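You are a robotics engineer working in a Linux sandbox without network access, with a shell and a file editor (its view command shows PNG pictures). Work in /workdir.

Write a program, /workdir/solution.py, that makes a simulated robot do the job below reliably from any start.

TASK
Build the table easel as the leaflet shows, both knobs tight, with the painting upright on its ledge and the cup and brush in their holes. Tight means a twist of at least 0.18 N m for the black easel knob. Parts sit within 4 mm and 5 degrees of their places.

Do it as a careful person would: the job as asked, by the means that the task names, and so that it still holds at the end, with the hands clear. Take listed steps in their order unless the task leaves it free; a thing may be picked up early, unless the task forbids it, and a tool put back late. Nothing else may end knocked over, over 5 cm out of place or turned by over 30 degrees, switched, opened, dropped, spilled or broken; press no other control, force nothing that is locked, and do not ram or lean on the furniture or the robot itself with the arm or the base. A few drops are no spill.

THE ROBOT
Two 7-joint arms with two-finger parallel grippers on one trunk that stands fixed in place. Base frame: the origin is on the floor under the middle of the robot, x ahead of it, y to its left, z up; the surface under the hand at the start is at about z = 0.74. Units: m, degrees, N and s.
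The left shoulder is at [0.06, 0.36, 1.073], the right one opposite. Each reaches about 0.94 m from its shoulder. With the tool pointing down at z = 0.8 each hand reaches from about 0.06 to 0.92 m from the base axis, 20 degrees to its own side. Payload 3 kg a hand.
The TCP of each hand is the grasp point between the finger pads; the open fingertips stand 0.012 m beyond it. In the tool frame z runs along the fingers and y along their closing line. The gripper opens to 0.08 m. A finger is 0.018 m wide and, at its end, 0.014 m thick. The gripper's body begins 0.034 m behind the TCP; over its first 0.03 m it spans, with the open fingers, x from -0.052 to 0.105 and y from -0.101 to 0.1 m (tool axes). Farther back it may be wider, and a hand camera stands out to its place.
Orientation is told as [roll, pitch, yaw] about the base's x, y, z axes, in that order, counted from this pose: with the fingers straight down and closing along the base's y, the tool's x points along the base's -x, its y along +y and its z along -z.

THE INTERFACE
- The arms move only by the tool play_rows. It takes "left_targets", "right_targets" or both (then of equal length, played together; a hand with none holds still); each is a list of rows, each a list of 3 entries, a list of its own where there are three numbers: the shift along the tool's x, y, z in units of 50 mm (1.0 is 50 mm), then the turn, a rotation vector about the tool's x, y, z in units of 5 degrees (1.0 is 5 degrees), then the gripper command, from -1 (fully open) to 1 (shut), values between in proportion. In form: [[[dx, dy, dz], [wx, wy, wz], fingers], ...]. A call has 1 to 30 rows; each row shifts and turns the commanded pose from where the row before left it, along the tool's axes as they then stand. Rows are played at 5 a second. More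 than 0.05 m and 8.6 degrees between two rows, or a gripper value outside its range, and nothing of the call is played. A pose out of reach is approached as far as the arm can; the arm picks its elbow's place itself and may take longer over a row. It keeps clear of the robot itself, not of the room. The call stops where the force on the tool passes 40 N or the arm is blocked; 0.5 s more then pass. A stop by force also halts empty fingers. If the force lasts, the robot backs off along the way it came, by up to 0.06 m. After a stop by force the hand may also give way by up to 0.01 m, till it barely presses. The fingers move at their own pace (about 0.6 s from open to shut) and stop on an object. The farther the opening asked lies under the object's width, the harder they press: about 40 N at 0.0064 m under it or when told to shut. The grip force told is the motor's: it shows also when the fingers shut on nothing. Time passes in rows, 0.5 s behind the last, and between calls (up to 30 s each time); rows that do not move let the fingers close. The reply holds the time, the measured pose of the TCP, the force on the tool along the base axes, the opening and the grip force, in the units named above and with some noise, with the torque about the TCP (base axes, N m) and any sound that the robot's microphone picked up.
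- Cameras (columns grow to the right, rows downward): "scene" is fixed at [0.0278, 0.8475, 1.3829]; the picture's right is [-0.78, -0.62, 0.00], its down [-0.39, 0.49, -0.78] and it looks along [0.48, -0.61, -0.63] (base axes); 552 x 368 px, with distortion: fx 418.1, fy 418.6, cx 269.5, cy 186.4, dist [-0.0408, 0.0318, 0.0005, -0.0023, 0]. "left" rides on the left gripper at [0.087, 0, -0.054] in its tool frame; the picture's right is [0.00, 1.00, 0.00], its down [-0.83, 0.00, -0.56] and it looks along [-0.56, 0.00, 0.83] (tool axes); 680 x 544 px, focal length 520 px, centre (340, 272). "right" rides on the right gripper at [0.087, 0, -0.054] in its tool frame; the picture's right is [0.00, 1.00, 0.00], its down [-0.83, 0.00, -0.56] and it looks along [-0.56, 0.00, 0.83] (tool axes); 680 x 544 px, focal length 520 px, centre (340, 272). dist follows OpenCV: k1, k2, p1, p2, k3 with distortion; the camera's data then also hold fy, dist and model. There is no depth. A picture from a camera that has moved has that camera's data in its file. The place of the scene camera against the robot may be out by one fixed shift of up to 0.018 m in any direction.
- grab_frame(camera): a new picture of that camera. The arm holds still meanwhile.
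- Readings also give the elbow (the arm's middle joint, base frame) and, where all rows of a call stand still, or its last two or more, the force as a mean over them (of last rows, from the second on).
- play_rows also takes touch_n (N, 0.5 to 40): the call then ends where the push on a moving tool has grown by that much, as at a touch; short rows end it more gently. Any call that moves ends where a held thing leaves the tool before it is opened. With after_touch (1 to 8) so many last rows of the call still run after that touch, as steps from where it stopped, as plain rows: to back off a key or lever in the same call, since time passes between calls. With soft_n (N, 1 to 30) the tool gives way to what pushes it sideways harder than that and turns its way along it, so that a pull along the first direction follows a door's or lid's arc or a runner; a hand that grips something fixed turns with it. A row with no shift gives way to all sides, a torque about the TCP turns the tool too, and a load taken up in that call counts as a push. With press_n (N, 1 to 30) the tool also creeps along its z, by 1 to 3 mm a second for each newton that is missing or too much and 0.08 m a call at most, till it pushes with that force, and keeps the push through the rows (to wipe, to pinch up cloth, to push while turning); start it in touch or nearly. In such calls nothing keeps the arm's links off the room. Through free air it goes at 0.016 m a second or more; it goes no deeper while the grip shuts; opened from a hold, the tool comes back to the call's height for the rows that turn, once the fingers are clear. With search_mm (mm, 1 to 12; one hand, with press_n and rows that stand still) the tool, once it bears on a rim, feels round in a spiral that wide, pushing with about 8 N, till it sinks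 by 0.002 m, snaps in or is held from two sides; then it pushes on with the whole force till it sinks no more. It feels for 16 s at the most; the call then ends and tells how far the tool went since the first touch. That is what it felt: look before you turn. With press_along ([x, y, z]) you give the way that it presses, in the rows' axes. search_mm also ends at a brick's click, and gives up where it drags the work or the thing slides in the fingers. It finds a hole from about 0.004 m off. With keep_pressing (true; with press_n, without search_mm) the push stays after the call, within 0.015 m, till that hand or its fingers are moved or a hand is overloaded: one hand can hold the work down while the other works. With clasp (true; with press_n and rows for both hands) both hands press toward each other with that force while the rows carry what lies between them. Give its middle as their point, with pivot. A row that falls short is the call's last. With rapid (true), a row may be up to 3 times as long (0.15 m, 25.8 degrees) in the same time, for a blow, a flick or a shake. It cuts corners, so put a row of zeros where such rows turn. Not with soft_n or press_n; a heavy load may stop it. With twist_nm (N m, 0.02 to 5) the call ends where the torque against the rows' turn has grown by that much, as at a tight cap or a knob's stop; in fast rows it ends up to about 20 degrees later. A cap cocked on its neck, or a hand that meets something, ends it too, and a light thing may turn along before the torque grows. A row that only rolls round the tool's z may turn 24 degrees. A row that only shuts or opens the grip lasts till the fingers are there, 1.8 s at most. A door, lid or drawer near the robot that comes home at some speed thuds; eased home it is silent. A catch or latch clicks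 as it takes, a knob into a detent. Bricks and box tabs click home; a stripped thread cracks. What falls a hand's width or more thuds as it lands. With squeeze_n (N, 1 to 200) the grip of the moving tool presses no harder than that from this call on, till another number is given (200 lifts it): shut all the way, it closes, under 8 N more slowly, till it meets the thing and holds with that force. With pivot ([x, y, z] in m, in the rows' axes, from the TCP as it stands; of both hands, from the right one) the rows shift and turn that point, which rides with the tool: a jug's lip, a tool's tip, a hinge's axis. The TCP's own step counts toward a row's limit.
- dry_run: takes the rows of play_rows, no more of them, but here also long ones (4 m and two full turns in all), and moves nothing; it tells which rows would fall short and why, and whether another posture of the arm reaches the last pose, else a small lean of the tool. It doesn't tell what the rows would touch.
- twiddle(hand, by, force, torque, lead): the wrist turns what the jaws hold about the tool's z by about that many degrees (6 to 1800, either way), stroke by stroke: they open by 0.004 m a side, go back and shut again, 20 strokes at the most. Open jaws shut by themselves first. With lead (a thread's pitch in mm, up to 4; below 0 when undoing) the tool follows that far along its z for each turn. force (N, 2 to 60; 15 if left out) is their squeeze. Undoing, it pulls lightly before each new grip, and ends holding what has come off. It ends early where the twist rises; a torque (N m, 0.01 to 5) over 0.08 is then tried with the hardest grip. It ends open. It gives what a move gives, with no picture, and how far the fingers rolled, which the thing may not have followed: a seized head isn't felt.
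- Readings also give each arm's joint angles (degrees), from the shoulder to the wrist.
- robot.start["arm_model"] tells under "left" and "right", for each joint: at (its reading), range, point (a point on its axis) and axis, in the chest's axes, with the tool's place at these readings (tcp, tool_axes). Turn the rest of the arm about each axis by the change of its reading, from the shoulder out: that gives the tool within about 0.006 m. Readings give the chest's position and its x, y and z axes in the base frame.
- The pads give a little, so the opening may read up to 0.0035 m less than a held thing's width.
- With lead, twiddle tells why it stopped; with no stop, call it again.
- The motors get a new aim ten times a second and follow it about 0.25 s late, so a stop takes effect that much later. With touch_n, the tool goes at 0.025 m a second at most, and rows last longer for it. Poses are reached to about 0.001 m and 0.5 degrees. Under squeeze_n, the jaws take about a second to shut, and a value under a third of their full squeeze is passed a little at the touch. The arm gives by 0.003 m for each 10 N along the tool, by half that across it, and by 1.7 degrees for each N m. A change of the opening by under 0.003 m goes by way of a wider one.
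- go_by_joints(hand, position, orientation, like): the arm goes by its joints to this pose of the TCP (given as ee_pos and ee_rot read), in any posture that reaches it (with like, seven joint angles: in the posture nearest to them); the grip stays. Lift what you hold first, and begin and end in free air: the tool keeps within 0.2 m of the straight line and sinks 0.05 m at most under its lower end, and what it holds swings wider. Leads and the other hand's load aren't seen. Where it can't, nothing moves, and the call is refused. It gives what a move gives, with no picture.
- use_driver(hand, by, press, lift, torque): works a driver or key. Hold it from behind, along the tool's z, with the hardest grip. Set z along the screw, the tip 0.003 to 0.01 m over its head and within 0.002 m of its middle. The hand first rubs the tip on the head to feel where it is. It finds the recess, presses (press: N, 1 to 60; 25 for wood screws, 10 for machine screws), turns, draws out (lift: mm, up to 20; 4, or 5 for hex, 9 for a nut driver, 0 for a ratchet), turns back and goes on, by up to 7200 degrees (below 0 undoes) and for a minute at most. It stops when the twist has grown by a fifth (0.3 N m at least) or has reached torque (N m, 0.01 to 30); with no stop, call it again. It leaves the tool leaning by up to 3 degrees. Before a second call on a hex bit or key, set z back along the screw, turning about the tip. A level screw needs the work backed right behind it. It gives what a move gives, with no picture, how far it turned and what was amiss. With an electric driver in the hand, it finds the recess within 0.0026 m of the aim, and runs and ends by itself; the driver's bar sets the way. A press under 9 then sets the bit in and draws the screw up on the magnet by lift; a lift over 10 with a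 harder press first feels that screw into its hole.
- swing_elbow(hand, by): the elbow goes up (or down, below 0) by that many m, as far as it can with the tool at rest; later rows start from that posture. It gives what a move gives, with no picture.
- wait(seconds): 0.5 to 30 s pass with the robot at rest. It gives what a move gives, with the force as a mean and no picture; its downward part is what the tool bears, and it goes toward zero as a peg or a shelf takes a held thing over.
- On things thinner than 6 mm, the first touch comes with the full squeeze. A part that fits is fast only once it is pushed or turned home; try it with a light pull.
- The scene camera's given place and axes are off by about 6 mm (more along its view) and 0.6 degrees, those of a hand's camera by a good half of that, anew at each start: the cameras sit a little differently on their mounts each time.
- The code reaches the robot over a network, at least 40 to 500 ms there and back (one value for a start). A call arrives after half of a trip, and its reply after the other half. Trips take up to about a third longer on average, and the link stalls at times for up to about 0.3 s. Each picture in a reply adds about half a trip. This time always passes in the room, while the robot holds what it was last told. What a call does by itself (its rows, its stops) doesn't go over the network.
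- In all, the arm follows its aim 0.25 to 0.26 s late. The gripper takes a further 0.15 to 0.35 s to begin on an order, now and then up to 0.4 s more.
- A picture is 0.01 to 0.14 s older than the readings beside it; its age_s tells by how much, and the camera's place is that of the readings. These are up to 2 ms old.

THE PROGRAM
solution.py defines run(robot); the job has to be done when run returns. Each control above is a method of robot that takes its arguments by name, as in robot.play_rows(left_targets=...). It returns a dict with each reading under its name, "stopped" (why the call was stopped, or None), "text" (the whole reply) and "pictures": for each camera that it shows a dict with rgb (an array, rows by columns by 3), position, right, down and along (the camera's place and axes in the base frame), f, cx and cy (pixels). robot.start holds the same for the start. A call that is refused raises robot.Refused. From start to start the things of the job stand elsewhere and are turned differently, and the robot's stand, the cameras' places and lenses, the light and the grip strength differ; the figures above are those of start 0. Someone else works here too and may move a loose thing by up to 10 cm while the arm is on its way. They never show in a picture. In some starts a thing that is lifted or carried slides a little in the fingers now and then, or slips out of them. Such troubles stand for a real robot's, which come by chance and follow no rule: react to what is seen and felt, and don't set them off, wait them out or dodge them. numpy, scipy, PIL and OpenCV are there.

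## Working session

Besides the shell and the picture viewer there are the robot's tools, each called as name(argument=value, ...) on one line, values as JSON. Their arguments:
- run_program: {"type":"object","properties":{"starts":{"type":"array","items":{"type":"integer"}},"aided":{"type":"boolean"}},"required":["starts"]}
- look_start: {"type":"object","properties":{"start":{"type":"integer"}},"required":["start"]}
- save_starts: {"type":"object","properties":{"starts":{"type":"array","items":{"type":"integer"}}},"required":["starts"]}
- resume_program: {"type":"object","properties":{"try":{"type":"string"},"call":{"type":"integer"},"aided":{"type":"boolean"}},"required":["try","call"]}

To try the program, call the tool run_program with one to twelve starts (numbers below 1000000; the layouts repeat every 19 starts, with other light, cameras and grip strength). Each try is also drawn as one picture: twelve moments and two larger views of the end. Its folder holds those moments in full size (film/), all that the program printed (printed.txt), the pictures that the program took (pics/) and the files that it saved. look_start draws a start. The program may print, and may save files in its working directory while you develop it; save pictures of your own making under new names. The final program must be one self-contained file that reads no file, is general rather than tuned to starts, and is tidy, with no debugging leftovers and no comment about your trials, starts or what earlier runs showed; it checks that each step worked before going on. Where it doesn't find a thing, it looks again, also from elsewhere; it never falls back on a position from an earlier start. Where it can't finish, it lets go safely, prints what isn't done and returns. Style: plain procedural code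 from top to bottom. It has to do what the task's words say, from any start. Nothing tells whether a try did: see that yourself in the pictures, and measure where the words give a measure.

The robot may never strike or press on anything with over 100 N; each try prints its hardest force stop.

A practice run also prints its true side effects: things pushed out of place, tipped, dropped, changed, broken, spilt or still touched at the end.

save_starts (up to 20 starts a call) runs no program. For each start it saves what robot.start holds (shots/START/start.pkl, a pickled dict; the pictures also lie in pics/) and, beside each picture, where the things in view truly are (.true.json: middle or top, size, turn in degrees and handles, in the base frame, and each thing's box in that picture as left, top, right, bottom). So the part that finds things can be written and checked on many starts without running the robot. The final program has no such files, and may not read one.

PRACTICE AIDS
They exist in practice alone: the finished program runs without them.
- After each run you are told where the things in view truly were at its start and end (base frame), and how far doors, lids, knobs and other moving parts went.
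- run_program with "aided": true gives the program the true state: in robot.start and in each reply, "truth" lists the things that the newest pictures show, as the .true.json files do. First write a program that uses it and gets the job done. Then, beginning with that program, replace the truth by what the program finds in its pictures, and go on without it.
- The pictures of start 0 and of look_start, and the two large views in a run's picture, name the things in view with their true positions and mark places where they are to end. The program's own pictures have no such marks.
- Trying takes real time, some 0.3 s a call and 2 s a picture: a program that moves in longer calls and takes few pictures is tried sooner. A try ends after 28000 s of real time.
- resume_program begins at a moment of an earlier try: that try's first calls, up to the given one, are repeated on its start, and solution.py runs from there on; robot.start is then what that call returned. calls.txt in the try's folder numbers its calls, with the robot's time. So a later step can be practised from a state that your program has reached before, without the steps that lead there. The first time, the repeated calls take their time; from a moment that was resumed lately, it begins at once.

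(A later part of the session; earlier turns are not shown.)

```bash
cd /workdir; cat src/30_fit.py src/50_find.py; cat dev/dbg.py dev/x_a.py dev/x_q.py
```

```text
# ---------------------------------------------------------------- fitting a model to pictures

TONE_STEPS = 1000


def given_pose(picture):
    axes = np.column_stack([picture["right"], picture["down"], picture["along"]])
    return frame(picture["position"], Rotation.from_matrix(axes).as_matrix())


def blank_view(hand, pose, width, mate):
    """The view of a hand's camera at a tool pose; mate is the other arm's bodies."""
    picture = state["lens"][hand]
    return {"hand": hand, "given": pose @ state["bracket"][hand], "tool": pose, "f": picture["f"],
            "centre": np.array([picture["cx"], picture["cy"]]) - 0.5, "size": np.shape(picture["rgb"])[1::-1], "opening": width,
            "screens": [(pose @ finger, FINGER, 1.5 * MM) for finger in finger_poses(width)] + [(*body, 3 * MM) for body in mate]}


def tool_pose(reply, hand):
    angles = Rotation.from_euler("xyz", reply[hand + "_ee_rot"], degrees=True).as_matrix()
    return frame(reply[hand + "_ee_pos"], angles @ DOWN)


def camera_of(view):
    return view["given"] @ state["mount"][view["hand"]]


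def project(view, points):
    local = apply(inverse(camera_of(view)), points)
    return local[..., :2] / np.maximum(local[..., 2:], 1e-4) * view["f"] + view["centre"], local


def in_picture(view, pixels, local, border=3):
    return (local[..., 2] > 0.02) & (pixels > border).all(-1) & (pixels + border < view["size"]).all(-1)


def hidden(eye, points, bodies):
    """Which points are hidden from the eye by (pose, pieces, growth) bodies."""
    blocked = np.zeros(len(points), bool)
    for pose, pieces, growth in bodies:
        back = inverse(pose)
        start = apply(back, eye)
        rays = apply(back, points) - start
        length = np.linalg.norm(rays, axis=1)
        for piece in pieces:
            offset = piece["middle"] - start
            near = offset @ offset - (rays @ offset / length) ** 2 < (piece["radius"] + abs(growth)) ** 2
            near = np.nonzero(near & ~blocked)[0]
            if len(near):
                normals = piece["planes"][:, :3]
                rate = rays[near] @ normals.T
                cross = (growth - normals @ start - piece["planes"][:, 3]) / np.where(rate == 0, 1e-12, rate)
                enter = np.maximum(np.where(rate < 0, cross, 0).max(1), 0)
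                blocked[near] = enter < np.minimum(np.where(rate >= 0, cross, 1).min(1), 1)
    return blocked


def visible_edges(view, parts, others):
    """Edge points and tangents (base frame) of (kind, pose) parts that this view shows."""
    eye = camera_of(view)[:3, 3]
    points, tangents, spacing = [], [], []
    for kind, pose in parts:
        model = SHAPES[kind]
        points.append(apply(pose, model["points"]))
        tangents.append(model["tangents"] @ pose[:3, :3].T)
        if len(model["flanks"]):
            local = apply(inverse(pose), eye)
            facing = unit(local * (1, 1, 0))
            axis, radius = model["flanks"][:, :3], model["flanks"][:, 3:]
            sine = np.minimum(radius / max(np.hypot(*local[:2]), 1e-6), 1)
            for side in (-1, 1):
                spoke = sine * facing + side * np.sqrt(1 - sine ** 2) * np.cross(Z, facing)
                points.append(apply(pose, axis + radius * spoke)[sine[:, 0] < 0.9])
                tangents.append(np.tile(pose[:3, 2], (len(points[-1]), 1)))
    points, tangents = np.vstack(points), np.vstack(tangents)
    keep = in_picture(view, *project(view, points)) & (np.abs((unit(points - eye) * tangents).sum(1)) < 0.985)
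    points, tangents = points[keep], tangents[keep]
    bodies = [(pose, SHAPES[kind]["solids"], -0.15 * MM) for kind, pose in list(parts) + list(others)]
    keep = ~hidden(eye, points, bodies + view["screens"])
    return points[keep], tangents[keep]


def edge_courses(view, points, tangents):
    """For edge points: pixel, direction in the picture, pixels moved across the edge per metre, and weight."""
    pixels, local = project(view, points)
    ahead = project(view, points + tangents * 0.5 * MM)[0] - pixels
    across = unit(ahead)[:, ::-1] * (1, -1)
    gain = np.column_stack([across, -(across * local[:, :2]).sum(1) / local[:, 2]]) * (view["f"] / local[:, 2:])
    return pixels, unit(ahead), gain @ camera_of(view)[:3, :3].T, np.minimum(1, np.linalg.norm(ahead, axis=1))


def edge_profiles(view, pixels, along, reach):
    """Contrast across each edge point at half-pixel steps."""
    across = along[:, ::-1] * (1, -1)
    steps = np.arange(-2 * reach - 1, 2 * reach + 2) / 2
    tones = 0
    for offset in (-1.5, 0, 1.5):
        grid = (pixels[:, None] + steps[:, None] * across[:, None] + offset * along[:, None]).astype(np.float32)
        tones = tones + cv2.remap(view["tone"], grid, None, cv2.INTER_LINEAR, borderMode=cv2.BORDER_REPLICATE) / np.float32(3 * TONE_STEPS)
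    slope = tones[:, 2:] - tones[:, :-2]
    grey = slope.mean(-1, keepdims=True)
    return np.sqrt(grey[..., 0] ** 2 + 3 * ((slope - grey) ** 2).sum(-1))


def edge_peaks(contrast):
    """Sub-pixel places and strengths of the contrast peaks of each profile."""
    left, middle, right = contrast[:, :-2], contrast[:, 1:-1], contrast[:, 2:]
    is_peak = (middle >= left) & (middle > right) & (middle > 0.07)
    fine = 0.5 * (left - right) / np.minimum(left - 2 * middle + right, -1e-6)
    places = (np.arange(middle.shape[1]) - (middle.shape[1] - 1) / 2 + np.clip(fine, -1, 1)) / 2
    return places, np.where(is_peak, middle ** 2 / (middle ** 2 + 0.25 ** 2), 0)


def twist_rates(points, gain, pivot):
    local, gain = apply(inverse(pivot), points), gain @ pivot[:3, :3]
    return np.hstack([gain, np.cross(local, gain)])


def best_start(contrast, rates, weight, spread):
    """Searches the whole prior for the move that puts the edge points on the most contrast."""
    rng = np.random.default_rng(0)
    pick = rng.permutation(len(rates))[:350]
    score = (contrast[pick] / (contrast[pick] + 0.4) * weight[pick, None]).astype(np.float32)
    rates, middle = rates[pick], (contrast.shape[1] - 1) / 2
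    steps = np.vstack([np.zeros(6), rng.normal(size=(2500, 6)) * spread])
    for blur in (4.0, 2.5, 1.5, 1.0, 0.7):
        soft = cv2.GaussianBlur(score, (0, 0), sigmaX=blur, sigmaY=0.01)
        soft[:, [0, -1]] = 0
        index = np.clip(steps @ rates.T * 2 + middle + 0.5, 0, 2 * middle).astype(int)
        value = soft[np.arange(len(pick)), index].sum(1) / weight[pick].sum() - 0.004 * ((steps / spread) ** 2).sum(1)
        best = steps[np.argsort(-value)[:40]]
        scatter = np.linalg.inv(rates.T @ rates / len(pick) / (0.35 * blur) ** 2 + np.diag(4 / spread ** 2))
        steps = np.vstack([best, np.repeat(best, 25, 0) + rng.normal(size=(1000, 6)) @ np.linalg.cholesky(scatter).T])
    return best[0]


def spread_of(shift_mm, turn_degrees):
    return np.r_[np.ones(3) * shift_mm * MM, np.radians(np.ones(3) * turn_degrees)]


def fit(parts, views, pivot, spread, others=(), calibrate=False, search=True):
    """Moves rigidly joined (kind, pose) parts until their edges lie on those in the views.

    spread is how far they may be off, along and about the pivot's axes. With calibrate the cameras' mounts are
    fitted too. Returns the move (base frame), the share of edge points that match, and the remaining uncertainty.
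    """
    step = np.zeros(6)
    hands = [hand for hand in HANDS if calibrate and any(view["hand"] == hand for view in views)]
    prior = np.concatenate([spread] + [spread_of(4, 0.5)] * len(hands))
    stages = ([None] if search else []) + ([8.0, 5.0, 3.0] if calibrate else []) + [2.0, 1.2, 0.8]
    for scale in stages:
        move = pivot @ small_move(step) @ inverse(pivot)
        placed = [(kind, move @ pose) for kind, pose in parts]
        reach = 36 if scale is None else int(2.5 * scale + 3)
        contrast, rates, weight = [], [], []
        for view in views:
            points, tangents = visible_edges(view, placed, others)
            if len(points):
                pixels, along, gain, share = edge_courses(view, points, tangents)
                mounts = [-twist_rates(points, gain, camera_of(view)) * (hand == view["hand"]) for hand in hands]
                contrast.append(edge_profiles(view, pixels, along, reach))
                rates.append(np.hstack([twist_rates(points, gain, shifted(pivot, pivot[:3, :3] @ step[:3]))] + mounts))
                weight.append(share)
        if sum(map(len, weight)) < 12:
            return np.eye(4), 0.0, spread
        contrast, rates, weight = np.vstack(contrast), np.vstack(rates), np.concatenate(weight)
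        if scale is None:
            step = best_start(contrast, rates[:, :6], weight, spread)
            continue
        places, strength = edge_peaks(contrast)
        so_far = np.concatenate([step] + [np.r_[state["mount"][hand][:3, 3], turn_between(np.eye(4), state["mount"][hand])] for hand in hands])
        change = np.zeros(len(prior))
        for _ in range(8):
            miss = places - (rates @ change)[:, None]
            match = strength * np.exp(-0.5 * (miss / scale) ** 2)
            chosen = np.arange(len(miss)), match.argmax(1)
            trust = match[chosen] * weight / max(1.0, 0.5 * scale) ** 2 * min(1.0, 300 / weight.sum()) ** 0.5
            normal = rates.T @ (rates * trust[:, None]) + np.diag(prior ** -2)
            change = np.linalg.solve(normal, rates.T @ (trust * places[chosen]) - so_far / prior ** 2)
        step = np.r_[step[:3] + change[:3], (Rotation.from_rotvec(change[3:6]) * Rotation.from_rotvec(step[3:])).as_rotvec()]
        for i, hand in enumerate(hands):
            state["mount"][hand] = state["mount"][hand] @ small_move(change[6 * i + 6:6 * i + 12])
    quality = (weight * (match[chosen] > 0.2)).sum() / weight.sum()
    return pivot @ small_move(step) @ inverse(pivot), quality, np.sqrt(np.diag(np.linalg.inv(normal)))[:6]



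# ---------------------------------------------------------------- finding things

def rest(colours, rotation=None, level=0.5, turns=2, body=None, loose=(0.5, 0.5), support=6, tries=1):
    """How a kind of thing lies about: its colours, its attitude, the share of its height at which it is matched,
    how many ways round its outline looks the same, how many of its pieces count, and how far it may be tipped."""
    return {"colours": colours.split(), "rotation": np.eye(3) if rotation is None else rotation, "level": level,
            "turns": turns, "body": body, "loose": loose, "support": support * MM, "tries": tries}


RESTS = {
    "base": [rest("pale", level=0.9, support=0, loose=(0.05, 0.05))],
    "small_tray": [rest("grey black red", level=0.3, support=0, turns=4, body=1, loose=(0.1, 0.1))],
    "long_tray": [rest("grey black dark pale", level=0.3, support=0, turns=4, body=1, loose=(0.1, 0.1))],
    "leaflet": [rest("white pale dark black grey", level=0, support=0, body=1, tries=3)],
    "ledge": [rest("dark", level=0.4, support=9, loose=(4, 2))],
    "rail": [rest("dark", level=0.8, support=8, turns=1, loose=(12, 2))],
    "upright": [rest("pale", turn(Y, -90), level=0.9, support=12, body=4)],
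    "slat": [rest("pale", level=0.7, turns=1)],
    "painting": [rest("paint white", tries=3)],
    "brace": [rest("dark", body=1)],
    "peg": [rest("red", turn(Y, 90), body=1)],
    "brush": [rest("purple", level=0.4, turns=0, loose=(1, 1))],
    "cup": [rest("teal", level=0.7, support=4, turns=0, loose=(3, 3))],
    "knob": [rest(colour, level=0.7, support=4, turns=0, loose=(10, 10), tries=8) for colour in ("dim", "black")],
}

# The attitudes in which a part comes to rest after a fall.
FALLEN = {
    "upright": [np.eye(3)] + [turn(Y, -90) @ turn(Z, angle) for angle in (0, 90, 180, 270)],
    "brace": [turn(Y, 90), turn(Y, -90)],
    "peg": [turn(Y, 90), np.eye(3)],
    "ledge": [turn(X, angle) for angle in (0, -90, 90, 180)],
    "slat": [turn(X, 90)],
    "rail": [np.eye(3), turn(X, 90)],
    "knob": [turn(X, angle) for angle in (0, 90, 180)],
    "painting": [turn(X, 90), turn(X, -90)],
    "brush": [turn(Y, 90)],
    "cup": [turn(X, angle) for angle in (0, 90, 180)],
}


def to_cells(points):
    return (points[..., :2] - MAP_CORNER)[..., ::-1] / CELL


def outline_mask(points, size, offset=(0, 0)):
    mask = np.zeros(size, np.uint8)
    cv2.fillConvexPoly(mask, cv2.convexHull(np.round(16 * (points + offset)).astype(np.int32)), 1, shift=4)
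    return mask


def table_top(views):
    """Which cells of the map are table."""
    green = (colour_map(views, ["table"], state["table"]) > 0.9).astype(np.uint8)
    green = cv2.morphologyEx(green, cv2.MORPH_OPEN, np.ones((7, 7), np.uint8))
    patches = cv2.findContours(green, cv2.RETR_EXTERNAL, cv2.CHAIN_APPROX_SIMPLE)[0]
    patches = [patch for patch in patches if cv2.contourArea(patch) > 1500]
    return outline_mask(cv2.boxPoints(cv2.minAreaRect(np.vstack(patches))), green.shape)


def guesses(kind, lying, views, allowed):
    """The best matches of a thing's outline with the map of its colours, as (score, pose)."""
    corners = SHAPES[kind]["corners"] @ lying["rotation"].T
    body = np.vstack([piece["corners"] for piece in SHAPES[kind]["solids"][:lying["body"]]]) @ lying["rotation"].T
    middle = (body.min(0) + body.max(0)) / 2 * (1, 1, 0) + corners[:, 2].min() * Z
    floor = state["table"] + lying["support"]
    plan = colour_map(views, lying["colours"], floor + lying["level"] * np.ptp(corners[:, 2]))
    rows, columns = np.nonzero(allowed)
    radius = int(np.linalg.norm((body - middle)[:, :2], axis=1).max() / CELL) + 7
    yaws = [0] if lying["turns"] == 0 else np.arange(0, 180, np.clip(200 / radius, 3, 12))
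    top, left = max(0, rows.min() - 10), max(0, columns.min() - 10)
    plan = (plan * allowed)[top:rows.max() + 10, left:columns.max() + 10]
    best, best_yaw = np.full_like(plan, -1), np.zeros_like(plan)
    for yaw in yaws:
        inside = outline_mask(((body - middle) @ turn(Z, yaw).T)[:, 1::-1] / CELL, (2 * radius + 1,) * 2, (radius, radius))
        around = cv2.dilate(inside, cv2.getStructuringElement(cv2.MORPH_ELLIPSE, (11, 11))) - cv2.dilate(inside, np.ones((3, 3), np.uint8))
        score = cv2.filter2D(plan, -1, (inside / inside.sum() - 0.8 * around / around.sum()).astype(np.float32), borderType=cv2.BORDER_CONSTANT)
        best_yaw[score > best] = yaw
        best = np.maximum(best, score)
    found = []
    for _ in range(lying["tries"]):
        row, column = np.unravel_index(best.argmax(), best.shape)
        pose = frame((*MAP_CORNER + CELL * np.array([row + top, column + left]), floor), turn(Z, float(best_yaw[row, column])))
        for quarter in range(max(1, lying["turns"])):
            found.append((best[row, column], pose @ frame(rotation=turn(Z, 360 * quarter / max(1, lying["turns"]))) @ frame(-middle, lying["rotation"])))
        cv2.circle(best, (int(column), int(row)), max(12, radius // 6), -1, -1)
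    return found


def pivot_of(kind, pose):
    """The middle of a thing, with the axes turned about the vertical as the thing is."""
    flat = [axis for axis in pose[:3, :3].T if abs(axis[2]) < 0.75]
    extent = np.ptp(SHAPES[kind]["corners"] @ pose[:3, :3].T @ np.array(flat).T, axis=0)
    return frame(apply(pose, SHAPES[kind]["middle"]), turn(Z, yaw_of(flat[extent.argmax()])))


def refined(kind, pose, views, spread, others, search=True):
    move, quality, _ = fit([(kind, pose)], views, pivot_of(kind, pose), spread, others, search=search)
    return move @ pose, quality


def free_cells(without, supports):
    """The table's cells that no known thing covers, other than these kinds of supports."""
    allowed = state["top"].copy()
    for kind, pose in parts_now(without):
        if not kind.endswith(supports):
            allowed[outline_mask(to_cells(apply(pose, SHAPES[kind]["corners"])), allowed.shape) > 0] = 0
    return allowed


def flower_share(pose, views):
    """How much more paint the views show on the painting's front than on its back."""
    points = apply(pose, np.array([(x, 0, z) for x in np.linspace(-45, 45, 7) for z in np.linspace(30, 140, 7)]) * MM)
    balance = 0.0
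    for view in views:
        pixels, local = project(view, points)
        pixels = pixels[in_picture(view, pixels, local)].astype(int)
        facing = unit(points.mean(0) - camera_of(view)[:3, 3]) @ pose[:3, 1]
        balance += facing * colour_shares(view)["paint"][pixels[:, 1], pixels[:, 0]].sum(dtype=float)
    return balance


def search(name, views, within=None, fallen=False):
    """Looks for a thing on the table, or within an outline; returns its pose and how well it matches."""
    kind = kind_of(name)
    without = [name] + [part for part in state["poses"] if name == "base" and part in PLACES]
    others = [part for part in parts_now(without) if "tray" not in part[0]]
    allowed = free_cells(without, ("tray",) * (RESTS[kind][0]["support"] > 0) + ("base",) * fallen)
    if within is not None:
        allowed &= outline_mask(to_cells(within), allowed.shape)
    lyings = RESTS[kind] + [{**lying, "rotation": rotation, "support": support, "loose": (8, 8), "turns": 2, "tries": 2}
                            for lying in RESTS[kind] for rotation in FALLEN.get(kind, []) * fallen for support in (4 * MM, 18 * MM)]
    results = [(0.0, None)]
    for lying in lyings if allowed.any() else []:
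        spread = spread_of([3, 3, 4 if lying["support"] else 0.5], [*lying["loose"], 2.5])
        for score, pose in guesses(kind, lying, views, allowed):
            if score > 0.1 and (kind != "painting" or flower_share(pose, views) >= 0):
                pose, quality = refined(kind, pose, views, spread, others)
                results.append((quality * score ** 0.5, pose))
                print("   ", name, round(float(score), 2), round(quality, 2), p6(pose)) if DBG.get("verbose") else 0  #DBG
    value, pose = max(results, key=lambda result: result[0])
    return pose, value
import pickle
import warnings; warnings.simplefilter("ignore")
np.set_printoptions(precision=2,suppress=True,linewidth=200)
def load(f):
    r=pickle.load(open(f,'rb')); h=[k for k in r['pictures'] if k!='scene'][0]
    return view_from(r['pictures'][h],h,r.get('opening',0.08))
def use_start(i):
    import types
    d=pickle.load(open('/workdir/shots/%d/start.pkl'%(i%19),'rb'))
    start_up(types.SimpleNamespace(start=d))
    return d
def draw(view,parts,others=(),z=2,crop=False,pad=25,size=None,fingers=False):
    im=view['rgb'][...,::-1].astype(np.uint8)
    px=project(view,visible_edges(view,parts,others)[0])[0] if parts else np.zeros((0,2))
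    x0=y0=0
    if crop and len(px):
        c=(px.min(0)+px.max(0))/2; s=int((px.max(0)-px.min(0)).max()+2*pad); s=min(s,680)
        x0,y0=int(c[0]-s/2),int(c[1]-s/2)
        im=cv2.warpAffine(im,np.float32([[1,0,-x0],[0,1,-y0]]),(s,s)); z=(size or 480)/s
    im=cv2.resize(im,None,fx=z,fy=z,interpolation=cv2.INTER_CUBIC)
    for p in px: cv2.circle(im,tuple(int(round(v*16)) for v in ((p-(x0,y0)+0.5)*z-0.5)),14,(255,255,0),-1,cv2.LINE_AA,4)
    if fingers:
        for pose,pieces,g in view['screens'][:2]+view['screens'][4:]:
            for pc in pieces:
                for a,b in pc['edges']:
                    q=(project(view,apply(pose,[a,b]))[0]-(x0,y0)+0.5)*z
                    cv2.line(im,tuple(q[0].astype(int).tolist()),tuple(q[1].astype(int).tolist()),(255,0,255),1)
    if crop: im=cv2.resize(im,(size or 480,size or 480))
    return np.ascontiguousarray(im[::-1,::-1])
def sheet(ims,cols,out):
    ims=list(ims)
    while len(ims)%cols: ims.append(ims[0]*0)
    cv2.imwrite(out,np.vstack([np.hstack(ims[i:i+cols]) for i in range(0,len(ims),cols)]))
def p6(T):
    return np.r_[T[:3,3]*1000,Rotation.from_matrix(T[:3,:3]).as_euler('xyz',degrees=True)]
import ctypes,builtins
cv2.setNumThreads(1)
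    for _f in ('scipy_openblas_set_num_threads64_','scipy_openblas_set_num_threads','openblas_set_num_threads'):
        try: getattr(ctypes.CDLL(_l),_f)(1)
        except Exception: pass
def quiet():
    def pr(*a,**k):
        if 'file' in k: return builtins.print(*a,**k)
        with open('dev.txt','a') as f: builtins.print(*a,**k,file=f)
        if a and str(a[0]).startswith(('Not done','The easel','Stopped','GAVE')): builtins.print(*a,**k)
    globals()['print']=pr
import time; DBG={'n':0,'v':0,'t0':time.time()}
def note_call(name,arguments,reply):
    DBG['n']+=1
    r=state['read']
    with open('log.txt','a') as f:
        a={k:(len(v) if k.endswith('targets') else v) for k,v in arguments.items()}
        f.write('%d %s %s -> %s\n'%(DBG['n'],name,a,reply.get('stopped')))
        for h in HANDS:
            if h+'_targets' in arguments or arguments.get('hand')==h:
                f.write('    %s %s F%s T%s w%.1f g%.0f q%s\n'%(h,np.array(r[h+'_ee_pos'])*1000,r[h+'_ee_rot'],r[h+'_wrist_force'],r[h+'_wrist_torque'],r[h+'_grip_width']*1000,r[h+'_gripper_force'],r[h+'_joint angles']) if 0 else '    %s %s %s F%s T%s w%.1f g%.0f q%s\n'%(h,np.array(r[h+'_ee_pos'])*1000,r[h+'_ee_rot'],r[h+'_wrist_force'],r[h+'_wrist_torque'],r[h+'_grip_width']*1000,r[h+'_gripper_force'],r[h+'_joint angles']))
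    with open('texts.txt','a') as f: f.write('## %d\n%s\n'%(DBG['n'],reply.get('text')))
def keep_view(view):
    DBG['v']+=1; view['id']=DBG['v']
    d={k:v for k,v in view.items() if k not in('rgb','tone')}; d['rgb']=view['rgb'].astype(np.uint8); d['bracket']=state['bracket']; d['mount']=dict(state['mount']); d['call']=DBG['n']
    d['poses']=dict(state['poses']); d['held']=dict(state['held']); d['read']={k:v for k,v in state['read'].items() if k not in ('pictures','text','arm_model','truth')}
    pickle.dump(d,open('v%03d.pkl'%DBG['v'],'wb'))
def loadv(f,mount=False):
    d=pickle.load(open(f,'rb')); d['tone']=(1000*cv2.GaussianBlur(np.sqrt(d['rgb']+np.float32(10)),(0,0),0.7)).astype(np.uint16); state['bracket']=d['bracket']
    if mount: state['mount']=dict(d['mount'])
    d.setdefault('size',(680,544)); d.setdefault('screens',[(d['tool']@p,FINGER,1.5*MM) for p in finger_poses(d['opening'])])
    return d
def truth_of(i):
    import json
    th={}
    for c in ['scene','left','right']:
        for t in json.load(open(f'/workdir/shots/{i%19}/pics/000_{c}.true.json'))['things']: th[(t['name'],tuple(t['centre']))]=t
    names={'easel base':'base','easel upright':'upright','easel brace':'brace','red ledge peg':'peg','easel ledge':'ledge','easel slat':'slat','easel top rail':'rail','flower painting':'painting','teal dipper':'cup','purple brush':'brush','black easel knob':'knob'}
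    return [(names[t['name']],np.array(t['centre']),t['yaw'],t['tilt']) for t in th.values()]
def note_fit(views):
    for v in views:
        im=draw(v,parts_now(),z=1.5); cv2.imwrite('f%03d.jpg'%v['id'],im)
        pickle.dump({'given':v['given'],'poses':dict(state['poses']),'held':dict(state['held']),'parts':parts_now()},open('f%03d.pkl'%v['id'],'wb'))
def checkpoint(label,**extra):
    d={k:v for k,v in state.items() if k not in('robot',)}; d['read']={k:v for k,v in d['read'].items() if k!='pictures'}
    pickle.dump((d,DBG['n'],DBG['v'],extra),open('c%04d.pkl'%DBG['n'],'wb')); import time
    print('== call %d %s t=%.0f cpu=%.0f real=%.0f rss=%d'%(DBG['n'],label,state['read']['clock'],time.process_time(),time.time()-DBG['t0'],__import__('resource').getrusage(0).ru_maxrss//1000))
def restore(robot,f):
    d,DBG['n'],DBG['v'],extra=pickle.load(open(f,'rb')); state.update(bite={h:d['read'][h+'_grip_width'] for h in HANDS},missing=set()); state.update(d); state['robot']=robot
    return extra
def status(tag,hand):
    r=state['read']; rel=inverse(state['poses']['base'])
    print('   ',tag,p6(rel@tool(hand)@state['held'][hand][1]) if hand in state['held'] else '','F',rel[:3,:3]@r[hand+'_wrist_force'],'T',rel[:3,:3]@r[hand+'_wrist_torque'],'w%.1f'%(opening(hand)/MM),'STOP' if r.get('stopped') else '',*[l for l in r['text'].split('\n') if 'sound' in l or 'hear' in l or 'search' in l])
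TN={'easel base':'base','easel upright':'upright','easel brace':'brace','red ledge peg':'peg','easel ledge':'ledge','easel slat':'slat','easel top rail':'rail','flower painting':'painting','teal dipper':'cup','purple brush':'brush','black easel knob':'knob'}
def true_state(goal):
    tr=state['read'].get('truth')
    if not tr: return
    tr=tr['things'] if isinstance(tr,dict) else tr
    b=[t for t in tr if t['name']=='easel base']
    B=frame(np.array(b[0]['centre'])-0.013*Z,turn(Z,b[0]['yaw'])) if b else state['poses']['base']
    want=apply(PLACES[goal]['pose'],SHAPES[kind_of(goal)]['middle'])
    c=[(np.linalg.norm(apply(inverse(B),t['centre'])-want),k) for k,t in enumerate(tr) if TN.get(t['name'])==kind_of(goal)]
    if c: t=tr[min(c)[1]]; print('    TRUE',goal,(apply(inverse(B),t['centre'])-want)*1000,'yaw',wrap(t['yaw']-yaw_of(B[:3,0])),'tilt',t['tilt'],'base err',p6(inverse(B)@state['poses']['base'])[[0,1,5]])
def note_dry(hand,reply):
    DBG['n']+=1
    with open('log.txt','a') as f: f.write('%d dry %s %s\n'%(DBG['n'],hand,reply['text']))
    if 'short' in reply['text']: print('    DRY',DBG['n'],reply['text'][:170])
def tz(kind):
    tr=state['read'].get('truth') or []; tr=tr['things'] if isinstance(tr,dict) else tr
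    return [(t['centre'],t['yaw'],t['tilt']) for t in tr if TN.get(t['name'])==kind]
def steps(goals):
    for goal in goals:
        if not take_step(goal): print('GAVE UP',goal); return
quiet()
```

```bash
cd /workdir; for s in 3 1; do echo "=== $s"; cat runs/041_start$s/dev.txt | cut -c1-200; done
```

```text
=== 3
    base 0.48 [549.52 239.86 735.71  -0.    -0.01 -84.05]
    mounts [-0.24  3.42 -7.08 -0.04  0.35  0.28] [ 0.02  0.93 -1.19  0.12 -0.17 -0.  ] [545.97 236.57 740.    -0.    -0.   -84.36]
    leaflet 0.42 [683.66 279.2  744.26  -1.12  -0.13 -92.61]
    painting 0.41 [619.3  -14.56 741.52   0.46  -0.43 -84.78]
    mounts [ 1.56  3.39 -7.27  0.05  0.13  0.24] [-1.42 -0.53 -2.55  0.05 -0.09  0.06] [547.07 237.52 740.    -0.    -0.   -84.37]
== call 57 survey t=113 cpu=22 real=181 rss=206
  push left [-64.81   4.95   0.  ] ['knob 1', 'knob 2']
    view 17 53 doubt 0.84
    view 18 52 doubt 0.72
    look_at knob 1 0.78 [-0.4  -0.08 -0.58  0.03  2.02  0.03]
  plan 2.0 knob 1 right [  0.   0.  15. 180.   0. 180.] relay drop 0
    last look 0.80 [ 0.05 -1.47  2.7 ]
    pick knob 1 width 26.1 [-0.03 -0.58  0.34  0.14  0.04  0.07] dz 0.3 2.75
    put_down knob 1 [ 0.42 -0.33 -0.3  -0.3  -0.2   0.37]
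    view 20 46 doubt 1.02
    view 21 45 doubt 0.72
    look_at knob 2 0.79 [ 0.25  0.32 -0.11 -0.27  1.33  0.01]
  plan 2.0 knob 2 right [  0.   0.  15. 180.   0.   0.] relay drop 0
    last look 0.85 [-1.61 -1.17  1.98]
    pick knob 2 width 26.9 [ 0.18 -0.11 -0.25  0.16  0.03  0.27] dz 0.2 3.25
    put_down knob 2 [-0.47 -0.42 -1.    0.2   0.    0.16]
base: the base is not where it was
== call 113 trouble t=256 cpu=51 real=357 rss=208
    find base 0.87 [565.2  267.99 739.73  -0.02   0.02 -83.92] [([0.567, 0.268, 0.753], -84.0, 0)]
== call 128 done base t=279 cpu=62 real=389 rss=209
    view 26 53 doubt 0.61
    view 27 52 doubt 0.20
    look_at upright 2 1.00 [-0.11  0.02 -1.3  -0.99 -0.22 -0.07]
  plan 4.4 upright 2 left [  4.   0. 178. 180. -60. 180.]  drop 0
    last look 0.75 [-1.52 -1.1   0.37]
    pick upright 2 width 23.8 [-0.31  0.48 -0.34  0.18 -0.22  0.04] dz -0.5 4.25
upright left: the right hand finds no place to look from
== call 148 trouble t=339 cpu=70 real=456 rss=236
upright left: the right hand finds no place to look from
== call 155 trouble t=352 cpu=71 real=478 rss=236
upright left: the right hand finds no place to look from
== call 162 trouble t=365 cpu=71 real=498 rss=236
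    put_down upright 2 [ 0.34 -0.9   1.58  0.17 -0.18  0.05]
Not done: upright left, upright right, brace left, brace right, peg left, peg right, ledge placed, slat low, slat middle, slat high, rail placed, knob left, knob right, painting placed, brush placed, 
=== 1
    mounts [ 0.38  2.49 -3.55 -0.01  0.13  0.11] [ 0.29 -0.76 -3.84 -0.17  0.33 -0.37] [559.75 178.01 740.     0.     0.     0.55]
    mounts [ 0.16  2.32 -3.74 -0.02  0.2   0.12] [ 0.79  0.19 -2.56 -0.07  0.29 -0.37] [559.72 177.47 740.    -0.    -0.     0.6 ]
== call 57 survey t=104 cpu=22 real=176 rss=206
== call 57 done base t=104 cpu=25 real=190 rss=206
    view 17 56 doubt 0.61
    view 18 55 doubt 0.20
    look_at upright 2 1.00 [-0.43  0.13  0.07 -0.04  0.09  0.07]
  plan 5.5 upright 2 left [  8.   0. 105. 180.  90.   0.] relay drop 0
    last look 0.95 [-0.27 -0.89  0.31]
    pick upright 2 width 23.4 [ 0.71  0.1   0.15 -0.06 -0.02  0.11] dz 0.0 0.0
    put_down upright 2 [ 0.4   0.03  0.06 -0.14  0.02  0.  ]
== call 78 relay upright right t=152 cpu=32 real=248 rss=219
    view 20 46 doubt 0.62
    view 21 45 doubt 0.18
    look_at upright 2 0.93 [ 0.3   0.31  0.55  0.4   0.02 -0.05]
  plan 2.7 upright 2 right [  4.   0. 178. 180.  42.   0.]  drop 0
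    last look 0.96 [ 0.79  0.77 -1.59]
    pick upright 2 width 23.9 [ 0.2   0.26 -0.48 -0.01 -0.12  0.  ] dz 0.0 0.0
    view 23 13 doubt 1.32
    view 24 12 doubt 0.60
    view 25 11 doubt 0.48
    anchor 23 0.84 0.86 [ 0.02  1.07 -0.01] [ 0.02  0.14  0.03 -0.02 -0.06  0.04]
    anchor 24 0.84 0.84 [ 0.02  1.07 -0.01] [-0.4  -0.25  0.09 -0.09 -0.16  0.22]
    anchor 25 0.84 0.86 [ 0.02  1.07 -0.01] [ 0.08 -0.44 -0.1  -0.19 -0.    0.07]
    load upright 2 0.98 [-0.06  1.01  0.51  0.15 -0.04 -0.13] [0.12 0.18 0.12 0.17 0.05 0.19]
    hop [0. 0.] [  85.43   21.62   25.24    0.36    0.12 -179.93] F [-0.1 -0.3 -1.2] T [-0.08  0.01 -0.02] w23.9 STOP
    hop [0. 0.] [  85.03   21.62   25.24    0.36    0.12 -179.93] F [-0.2  0.1 -0.5] T [-0.08  0.   -0.02] w23.9 STOP
    hop [0.7 0. ] [  85.33   21.76   24.84    0.28    0.12 -179.86] F [ 0.89 -0.71 -0.5 ] T [-0.03  0.02  0.  ] w23.9 STOP
    hop [-0.7  0. ] [  84.74   22.     25.45    0.21    0.22 -179.8 ] F [ 1.39 -0.51 -0.  ] T [-0.   -0.04  0.03] w23.9 STOP
    hop [0.  0.7] [  85.13   22.13   25.44    0.36    0.12 -179.83] F [-0.8   0.21  0.6 ] T [-0.06  0.02  0.02] w23.9 STOP
    hop [ 0.  -0.7] [  85.12   21.3    20.74    0.21    0.12 -179.8 ] F [-0.3 -0.1  0.3] T [-0.01  0.01 -0.02] w23.9 
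    slide [  84.71   21.03   10.04    0.13    0.12 -179.83] F [-0.1  0.1 -1.1] T [0.05 0.02 0.03] w23.9 
    home [  84.92   20.99    6.44    0.21    0.12 -179.9 ] F [ 0.6   0.09 -0.1 ] T [ 0.01 -0.01 -0.  ] w23.9 STOP
    view 26 51 doubt 0.73
    anchor 26 0.86 0.86 [-0.25 -1.68  0.04] [-0.15  0.04 -0.28  0.02  0.07 -0.01]
    refit upright right 1.00 [ 0.78 -0.49 -1.19  0.34  0.6  -0.99]
    TRUE upright right [ 0.39 -0.49 -0.5 ] yaw -180.0 tilt 0 base err [ 0.47 -1.15 -0.37]
    seat 2.5 mm 1.2 deg
== call 143 done upright right t=268 cpu=45 real=412 rss=235
    view 27 55 doubt 0.61
    view 28 54 doubt 0.20
    look_at upright 1 0.99 [-0.52 -0.35 -0.55 -1.14 -0.19  0.03]
  plan 4.8 upright 1 left [  4.   0. 105. 180.  90.   0.] relay drop 0
    last look 0.87 [-0.12  0.05  0.61]
    pick upright 1 width 23.9 [-0.22 -0.42 -0.1   0.19  0.18  0.4 ] dz -0.2 3.5
    put_down upright 1 [-0.39 -0.27  0.77  0.01  0.42  0.4 ]
== call 171 relay upright left t=319 cpu=50 real=469 rss=235
    view 30 54 doubt 0.70
    view 31 53 doubt 0.20
    look_at upright 1 0.96 [-0.88 -0.9  -0.56 -0.71 -0.02 -0.4 ]
  plan 1.9 upright 1 left [  4.   0. 178. 180.  42.   0.]  drop 0
    last look 1.00 [0.46 0.27 0.44]
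    pick upright 1 width 23.8 [ 0.85  0.05  0.71 -0.29  0.24  0.47] dz -0.4 3.25
    view 33 10 doubt 1.46
    view 34 9 doubt 0.54
    view 35 8 doubt 0.34
    anchor 33 0.74 0.88 [ 1.45 -0.73 -0.73] [ 0.07 -0.96  1.79  0.15  0.67  0.64]
    anchor 34 0.74 0.87 [ 1.45 -0.73 -0.73] [ 0.05 -0.74  0.39 -0.13 -0.18  0.26]
    anchor 35 0.74 0.86 [ 1.45 -0.73 -0.73] [ 0.65 -0.08 -1.26  0.76 -0.25  0.46]
    load upright 1 0.94 [-1.51 -1.21 -0.28 -1.25  0.38  0.57] [0.13 0.11 0.12 0.17 0.06 0.18]
    hop [0. 0.] [-86.15  21.95  27.06   0.03   0.17  -0.17] F [0.3 0.2 2.2] T [0.04 0.08 0.04] w23.8 STOP
    hop [0. 0.] [-84.95  22.12  27.65  -0.04   0.07  -0.2 ] F [-0.5 -0.5  0.6] T [-0.01 -0.03  0.01] w23.8 STOP
    hop [0.7 0. ] [-84.64  21.52  27.95  -0.04   0.07  -0.2 ] F [ 0.2 -0.3 -0.5] T [ 0.02 -0.01 -0.02] w23.8 STOP
    hop [-0.7  0. ] [-86.36  22.01  26.97  -0.04   0.27  -0.1 ] F [-0.   0.1  0.5] T [-0.01  0.1   0.  ] w23.8 STOP
    hop [0.  0.7] [-84.94  22.72  28.04  -0.04  -0.03  -0.2 ] F [-0.4 -0.  -0.1] T [ 0.   -0.02  0.01] w23.8 STOP
    hop [ 0.  -0.7] [-85.04  21.32  28.15  -0.04   0.07  -0.2 ] F [0.2 1.  0.4] T [ 0.01  0.   -0.02] w23.8 STOP
upright left: the upright does not go in
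== call 240 trouble t=411 cpu=53 real=610 rss=251
    view 36 10 doubt 1.47
    view 37 9 doubt 0.54
    view 38 8 doubt 0.34
    anchor 36 0.75 0.88 [-0.2   0.18 -0.05] [-0.16 -0.93  1.88  0.13  0.63  0.66]
    anchor 37 0.75 0.87 [-0.2   0.18 -0.05] [-0.01 -1.2   0.77 -0.15  0.01  0.59]
    anchor 38 0.75 0.85 [-0.2   0.18 -0.05] [ 0.61 -0.35 -1.33  0.71 -0.24  0.49]
    load upright 1 0.95 [ 0.44 -0.51  0.86  0.34  0.01  0.12] [0.12 0.1  0.12 0.17 0.05 0.18]
    hop [0. 0.] [-84.87  21.85  27.31   0.13   0.06  -0.47] F [0.2 0.1 0.3] T [-0.01  0.01  0.02] w23.8 STOP
    hop [0. 0.] [-84.77  21.95  27.41   0.13   0.06  -0.47] F [0.5 0.3 0. ] T [-0.    0.02 -0.  ] w23.8 STOP
    hop [0.7 0. ] [-84.17  21.45  27.21   0.13   0.06  -0.47] F [-0.3 -0.7  0.4] T [-0.03  0.01 -0.  ] w23.8 STOP
    hop [-0.7  0. ] [-85.77  22.47  26.61   0.2    0.06  -0.44] F [-0.7 -0.1 -0.1] T [0.03 0.04 0.  ] w23.8 STOP
    hop [0.  0.7] [-85.98  22.64  26.42   0.12   0.16  -0.37] F [-0.2 -0.1 -1.3] T [-0.01  0.09 -0.01] w23.8 STOP
    hop [ 0.  -0.7] [-84.77  22.05  27.41   0.13   0.06  -0.47] F [-0.5 -0.5 -0.1] T [-0.01 -0.02 -0.  ] w23.8 STOP
upright left: the upright does not go in
== call 293 trouble t=475 cpu=55 real=708 rss=251
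    view 39 10 doubt 1.47
    view 40 9 doubt 0.54
    view 41 8 doubt 0.34
    anchor 39 0.79 0.88 [0.17 0.08 0.1 ] [-0.22 -0.95  1.65  0.11  0.63  0.56]
    anchor 40 0.79 0.86 [0.17 0.08 0.1 ] [ 0.11 -1.03  0.48 -0.13 -0.12  0.28]
    anchor 41 0.79 0.84 [0.17 0.08 0.1 ] [ 0.66 -0.07 -1.11  0.72 -0.25  0.39]
    load upright 1 0.95 [-0.31  0.37 -0.02 -0.2  -0.01 -0.22] [0.13 0.1  0.12 0.17 0.05 0.18]
    hop [0. 0.] [-84.99  21.89  27.45  -0.25   0.36  -0.24] F [-0.3 -0.1  0.3] T [ 0.01 -0.02 -0.02] w23.8 STOP
    hop [0. 0.] [-84.19  22.39  27.75  -0.25   0.36  -0.24] F [-0.6  0.1  0.2] T [-0.01 -0.02  0.  ] w23.8 STOP
    hop [0.7 0. ] [-84.59  22.4   27.65  -0.25   0.36  -0.34] F [ 0.7 -0.1 -0.3] T [-0.01  0.02 -0.02] w23.8 STOP
    hop [-0.7  0. ] [-86.    22.22  26.86  -0.17   0.46  -0.31] F [0.1 1.  0.4] T [0.05 0.03 0.01] w23.8 STOP
    hop [0.  0.7] [-85.09  22.79  27.65  -0.25   0.36  -0.24] F [ 0.2 -1.7  0.2] T [ 0.01  0.02 -0.02] w23.8 STOP
    hop [ 0.  -0.7] [-85.49  21.79  27.15  -0.25   0.36  -0.24] F [-0.2 -0.4  0.1] T [ 0.04  0.01 -0.01] w23.8 STOP
upright left: the upright does not go in
== call 345 trouble t=538 cpu=57 real=798 rss=251
    put_down upright 1 [-0.13  0.04  0.61 -0.18  0.24  0.47]
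Not done: upright left, brace left, brace right, peg left, peg right, ledge placed, slat low, slat middle, slat high, rail placed, knob left, knob right, painting placed, brush placed, cup placed
```

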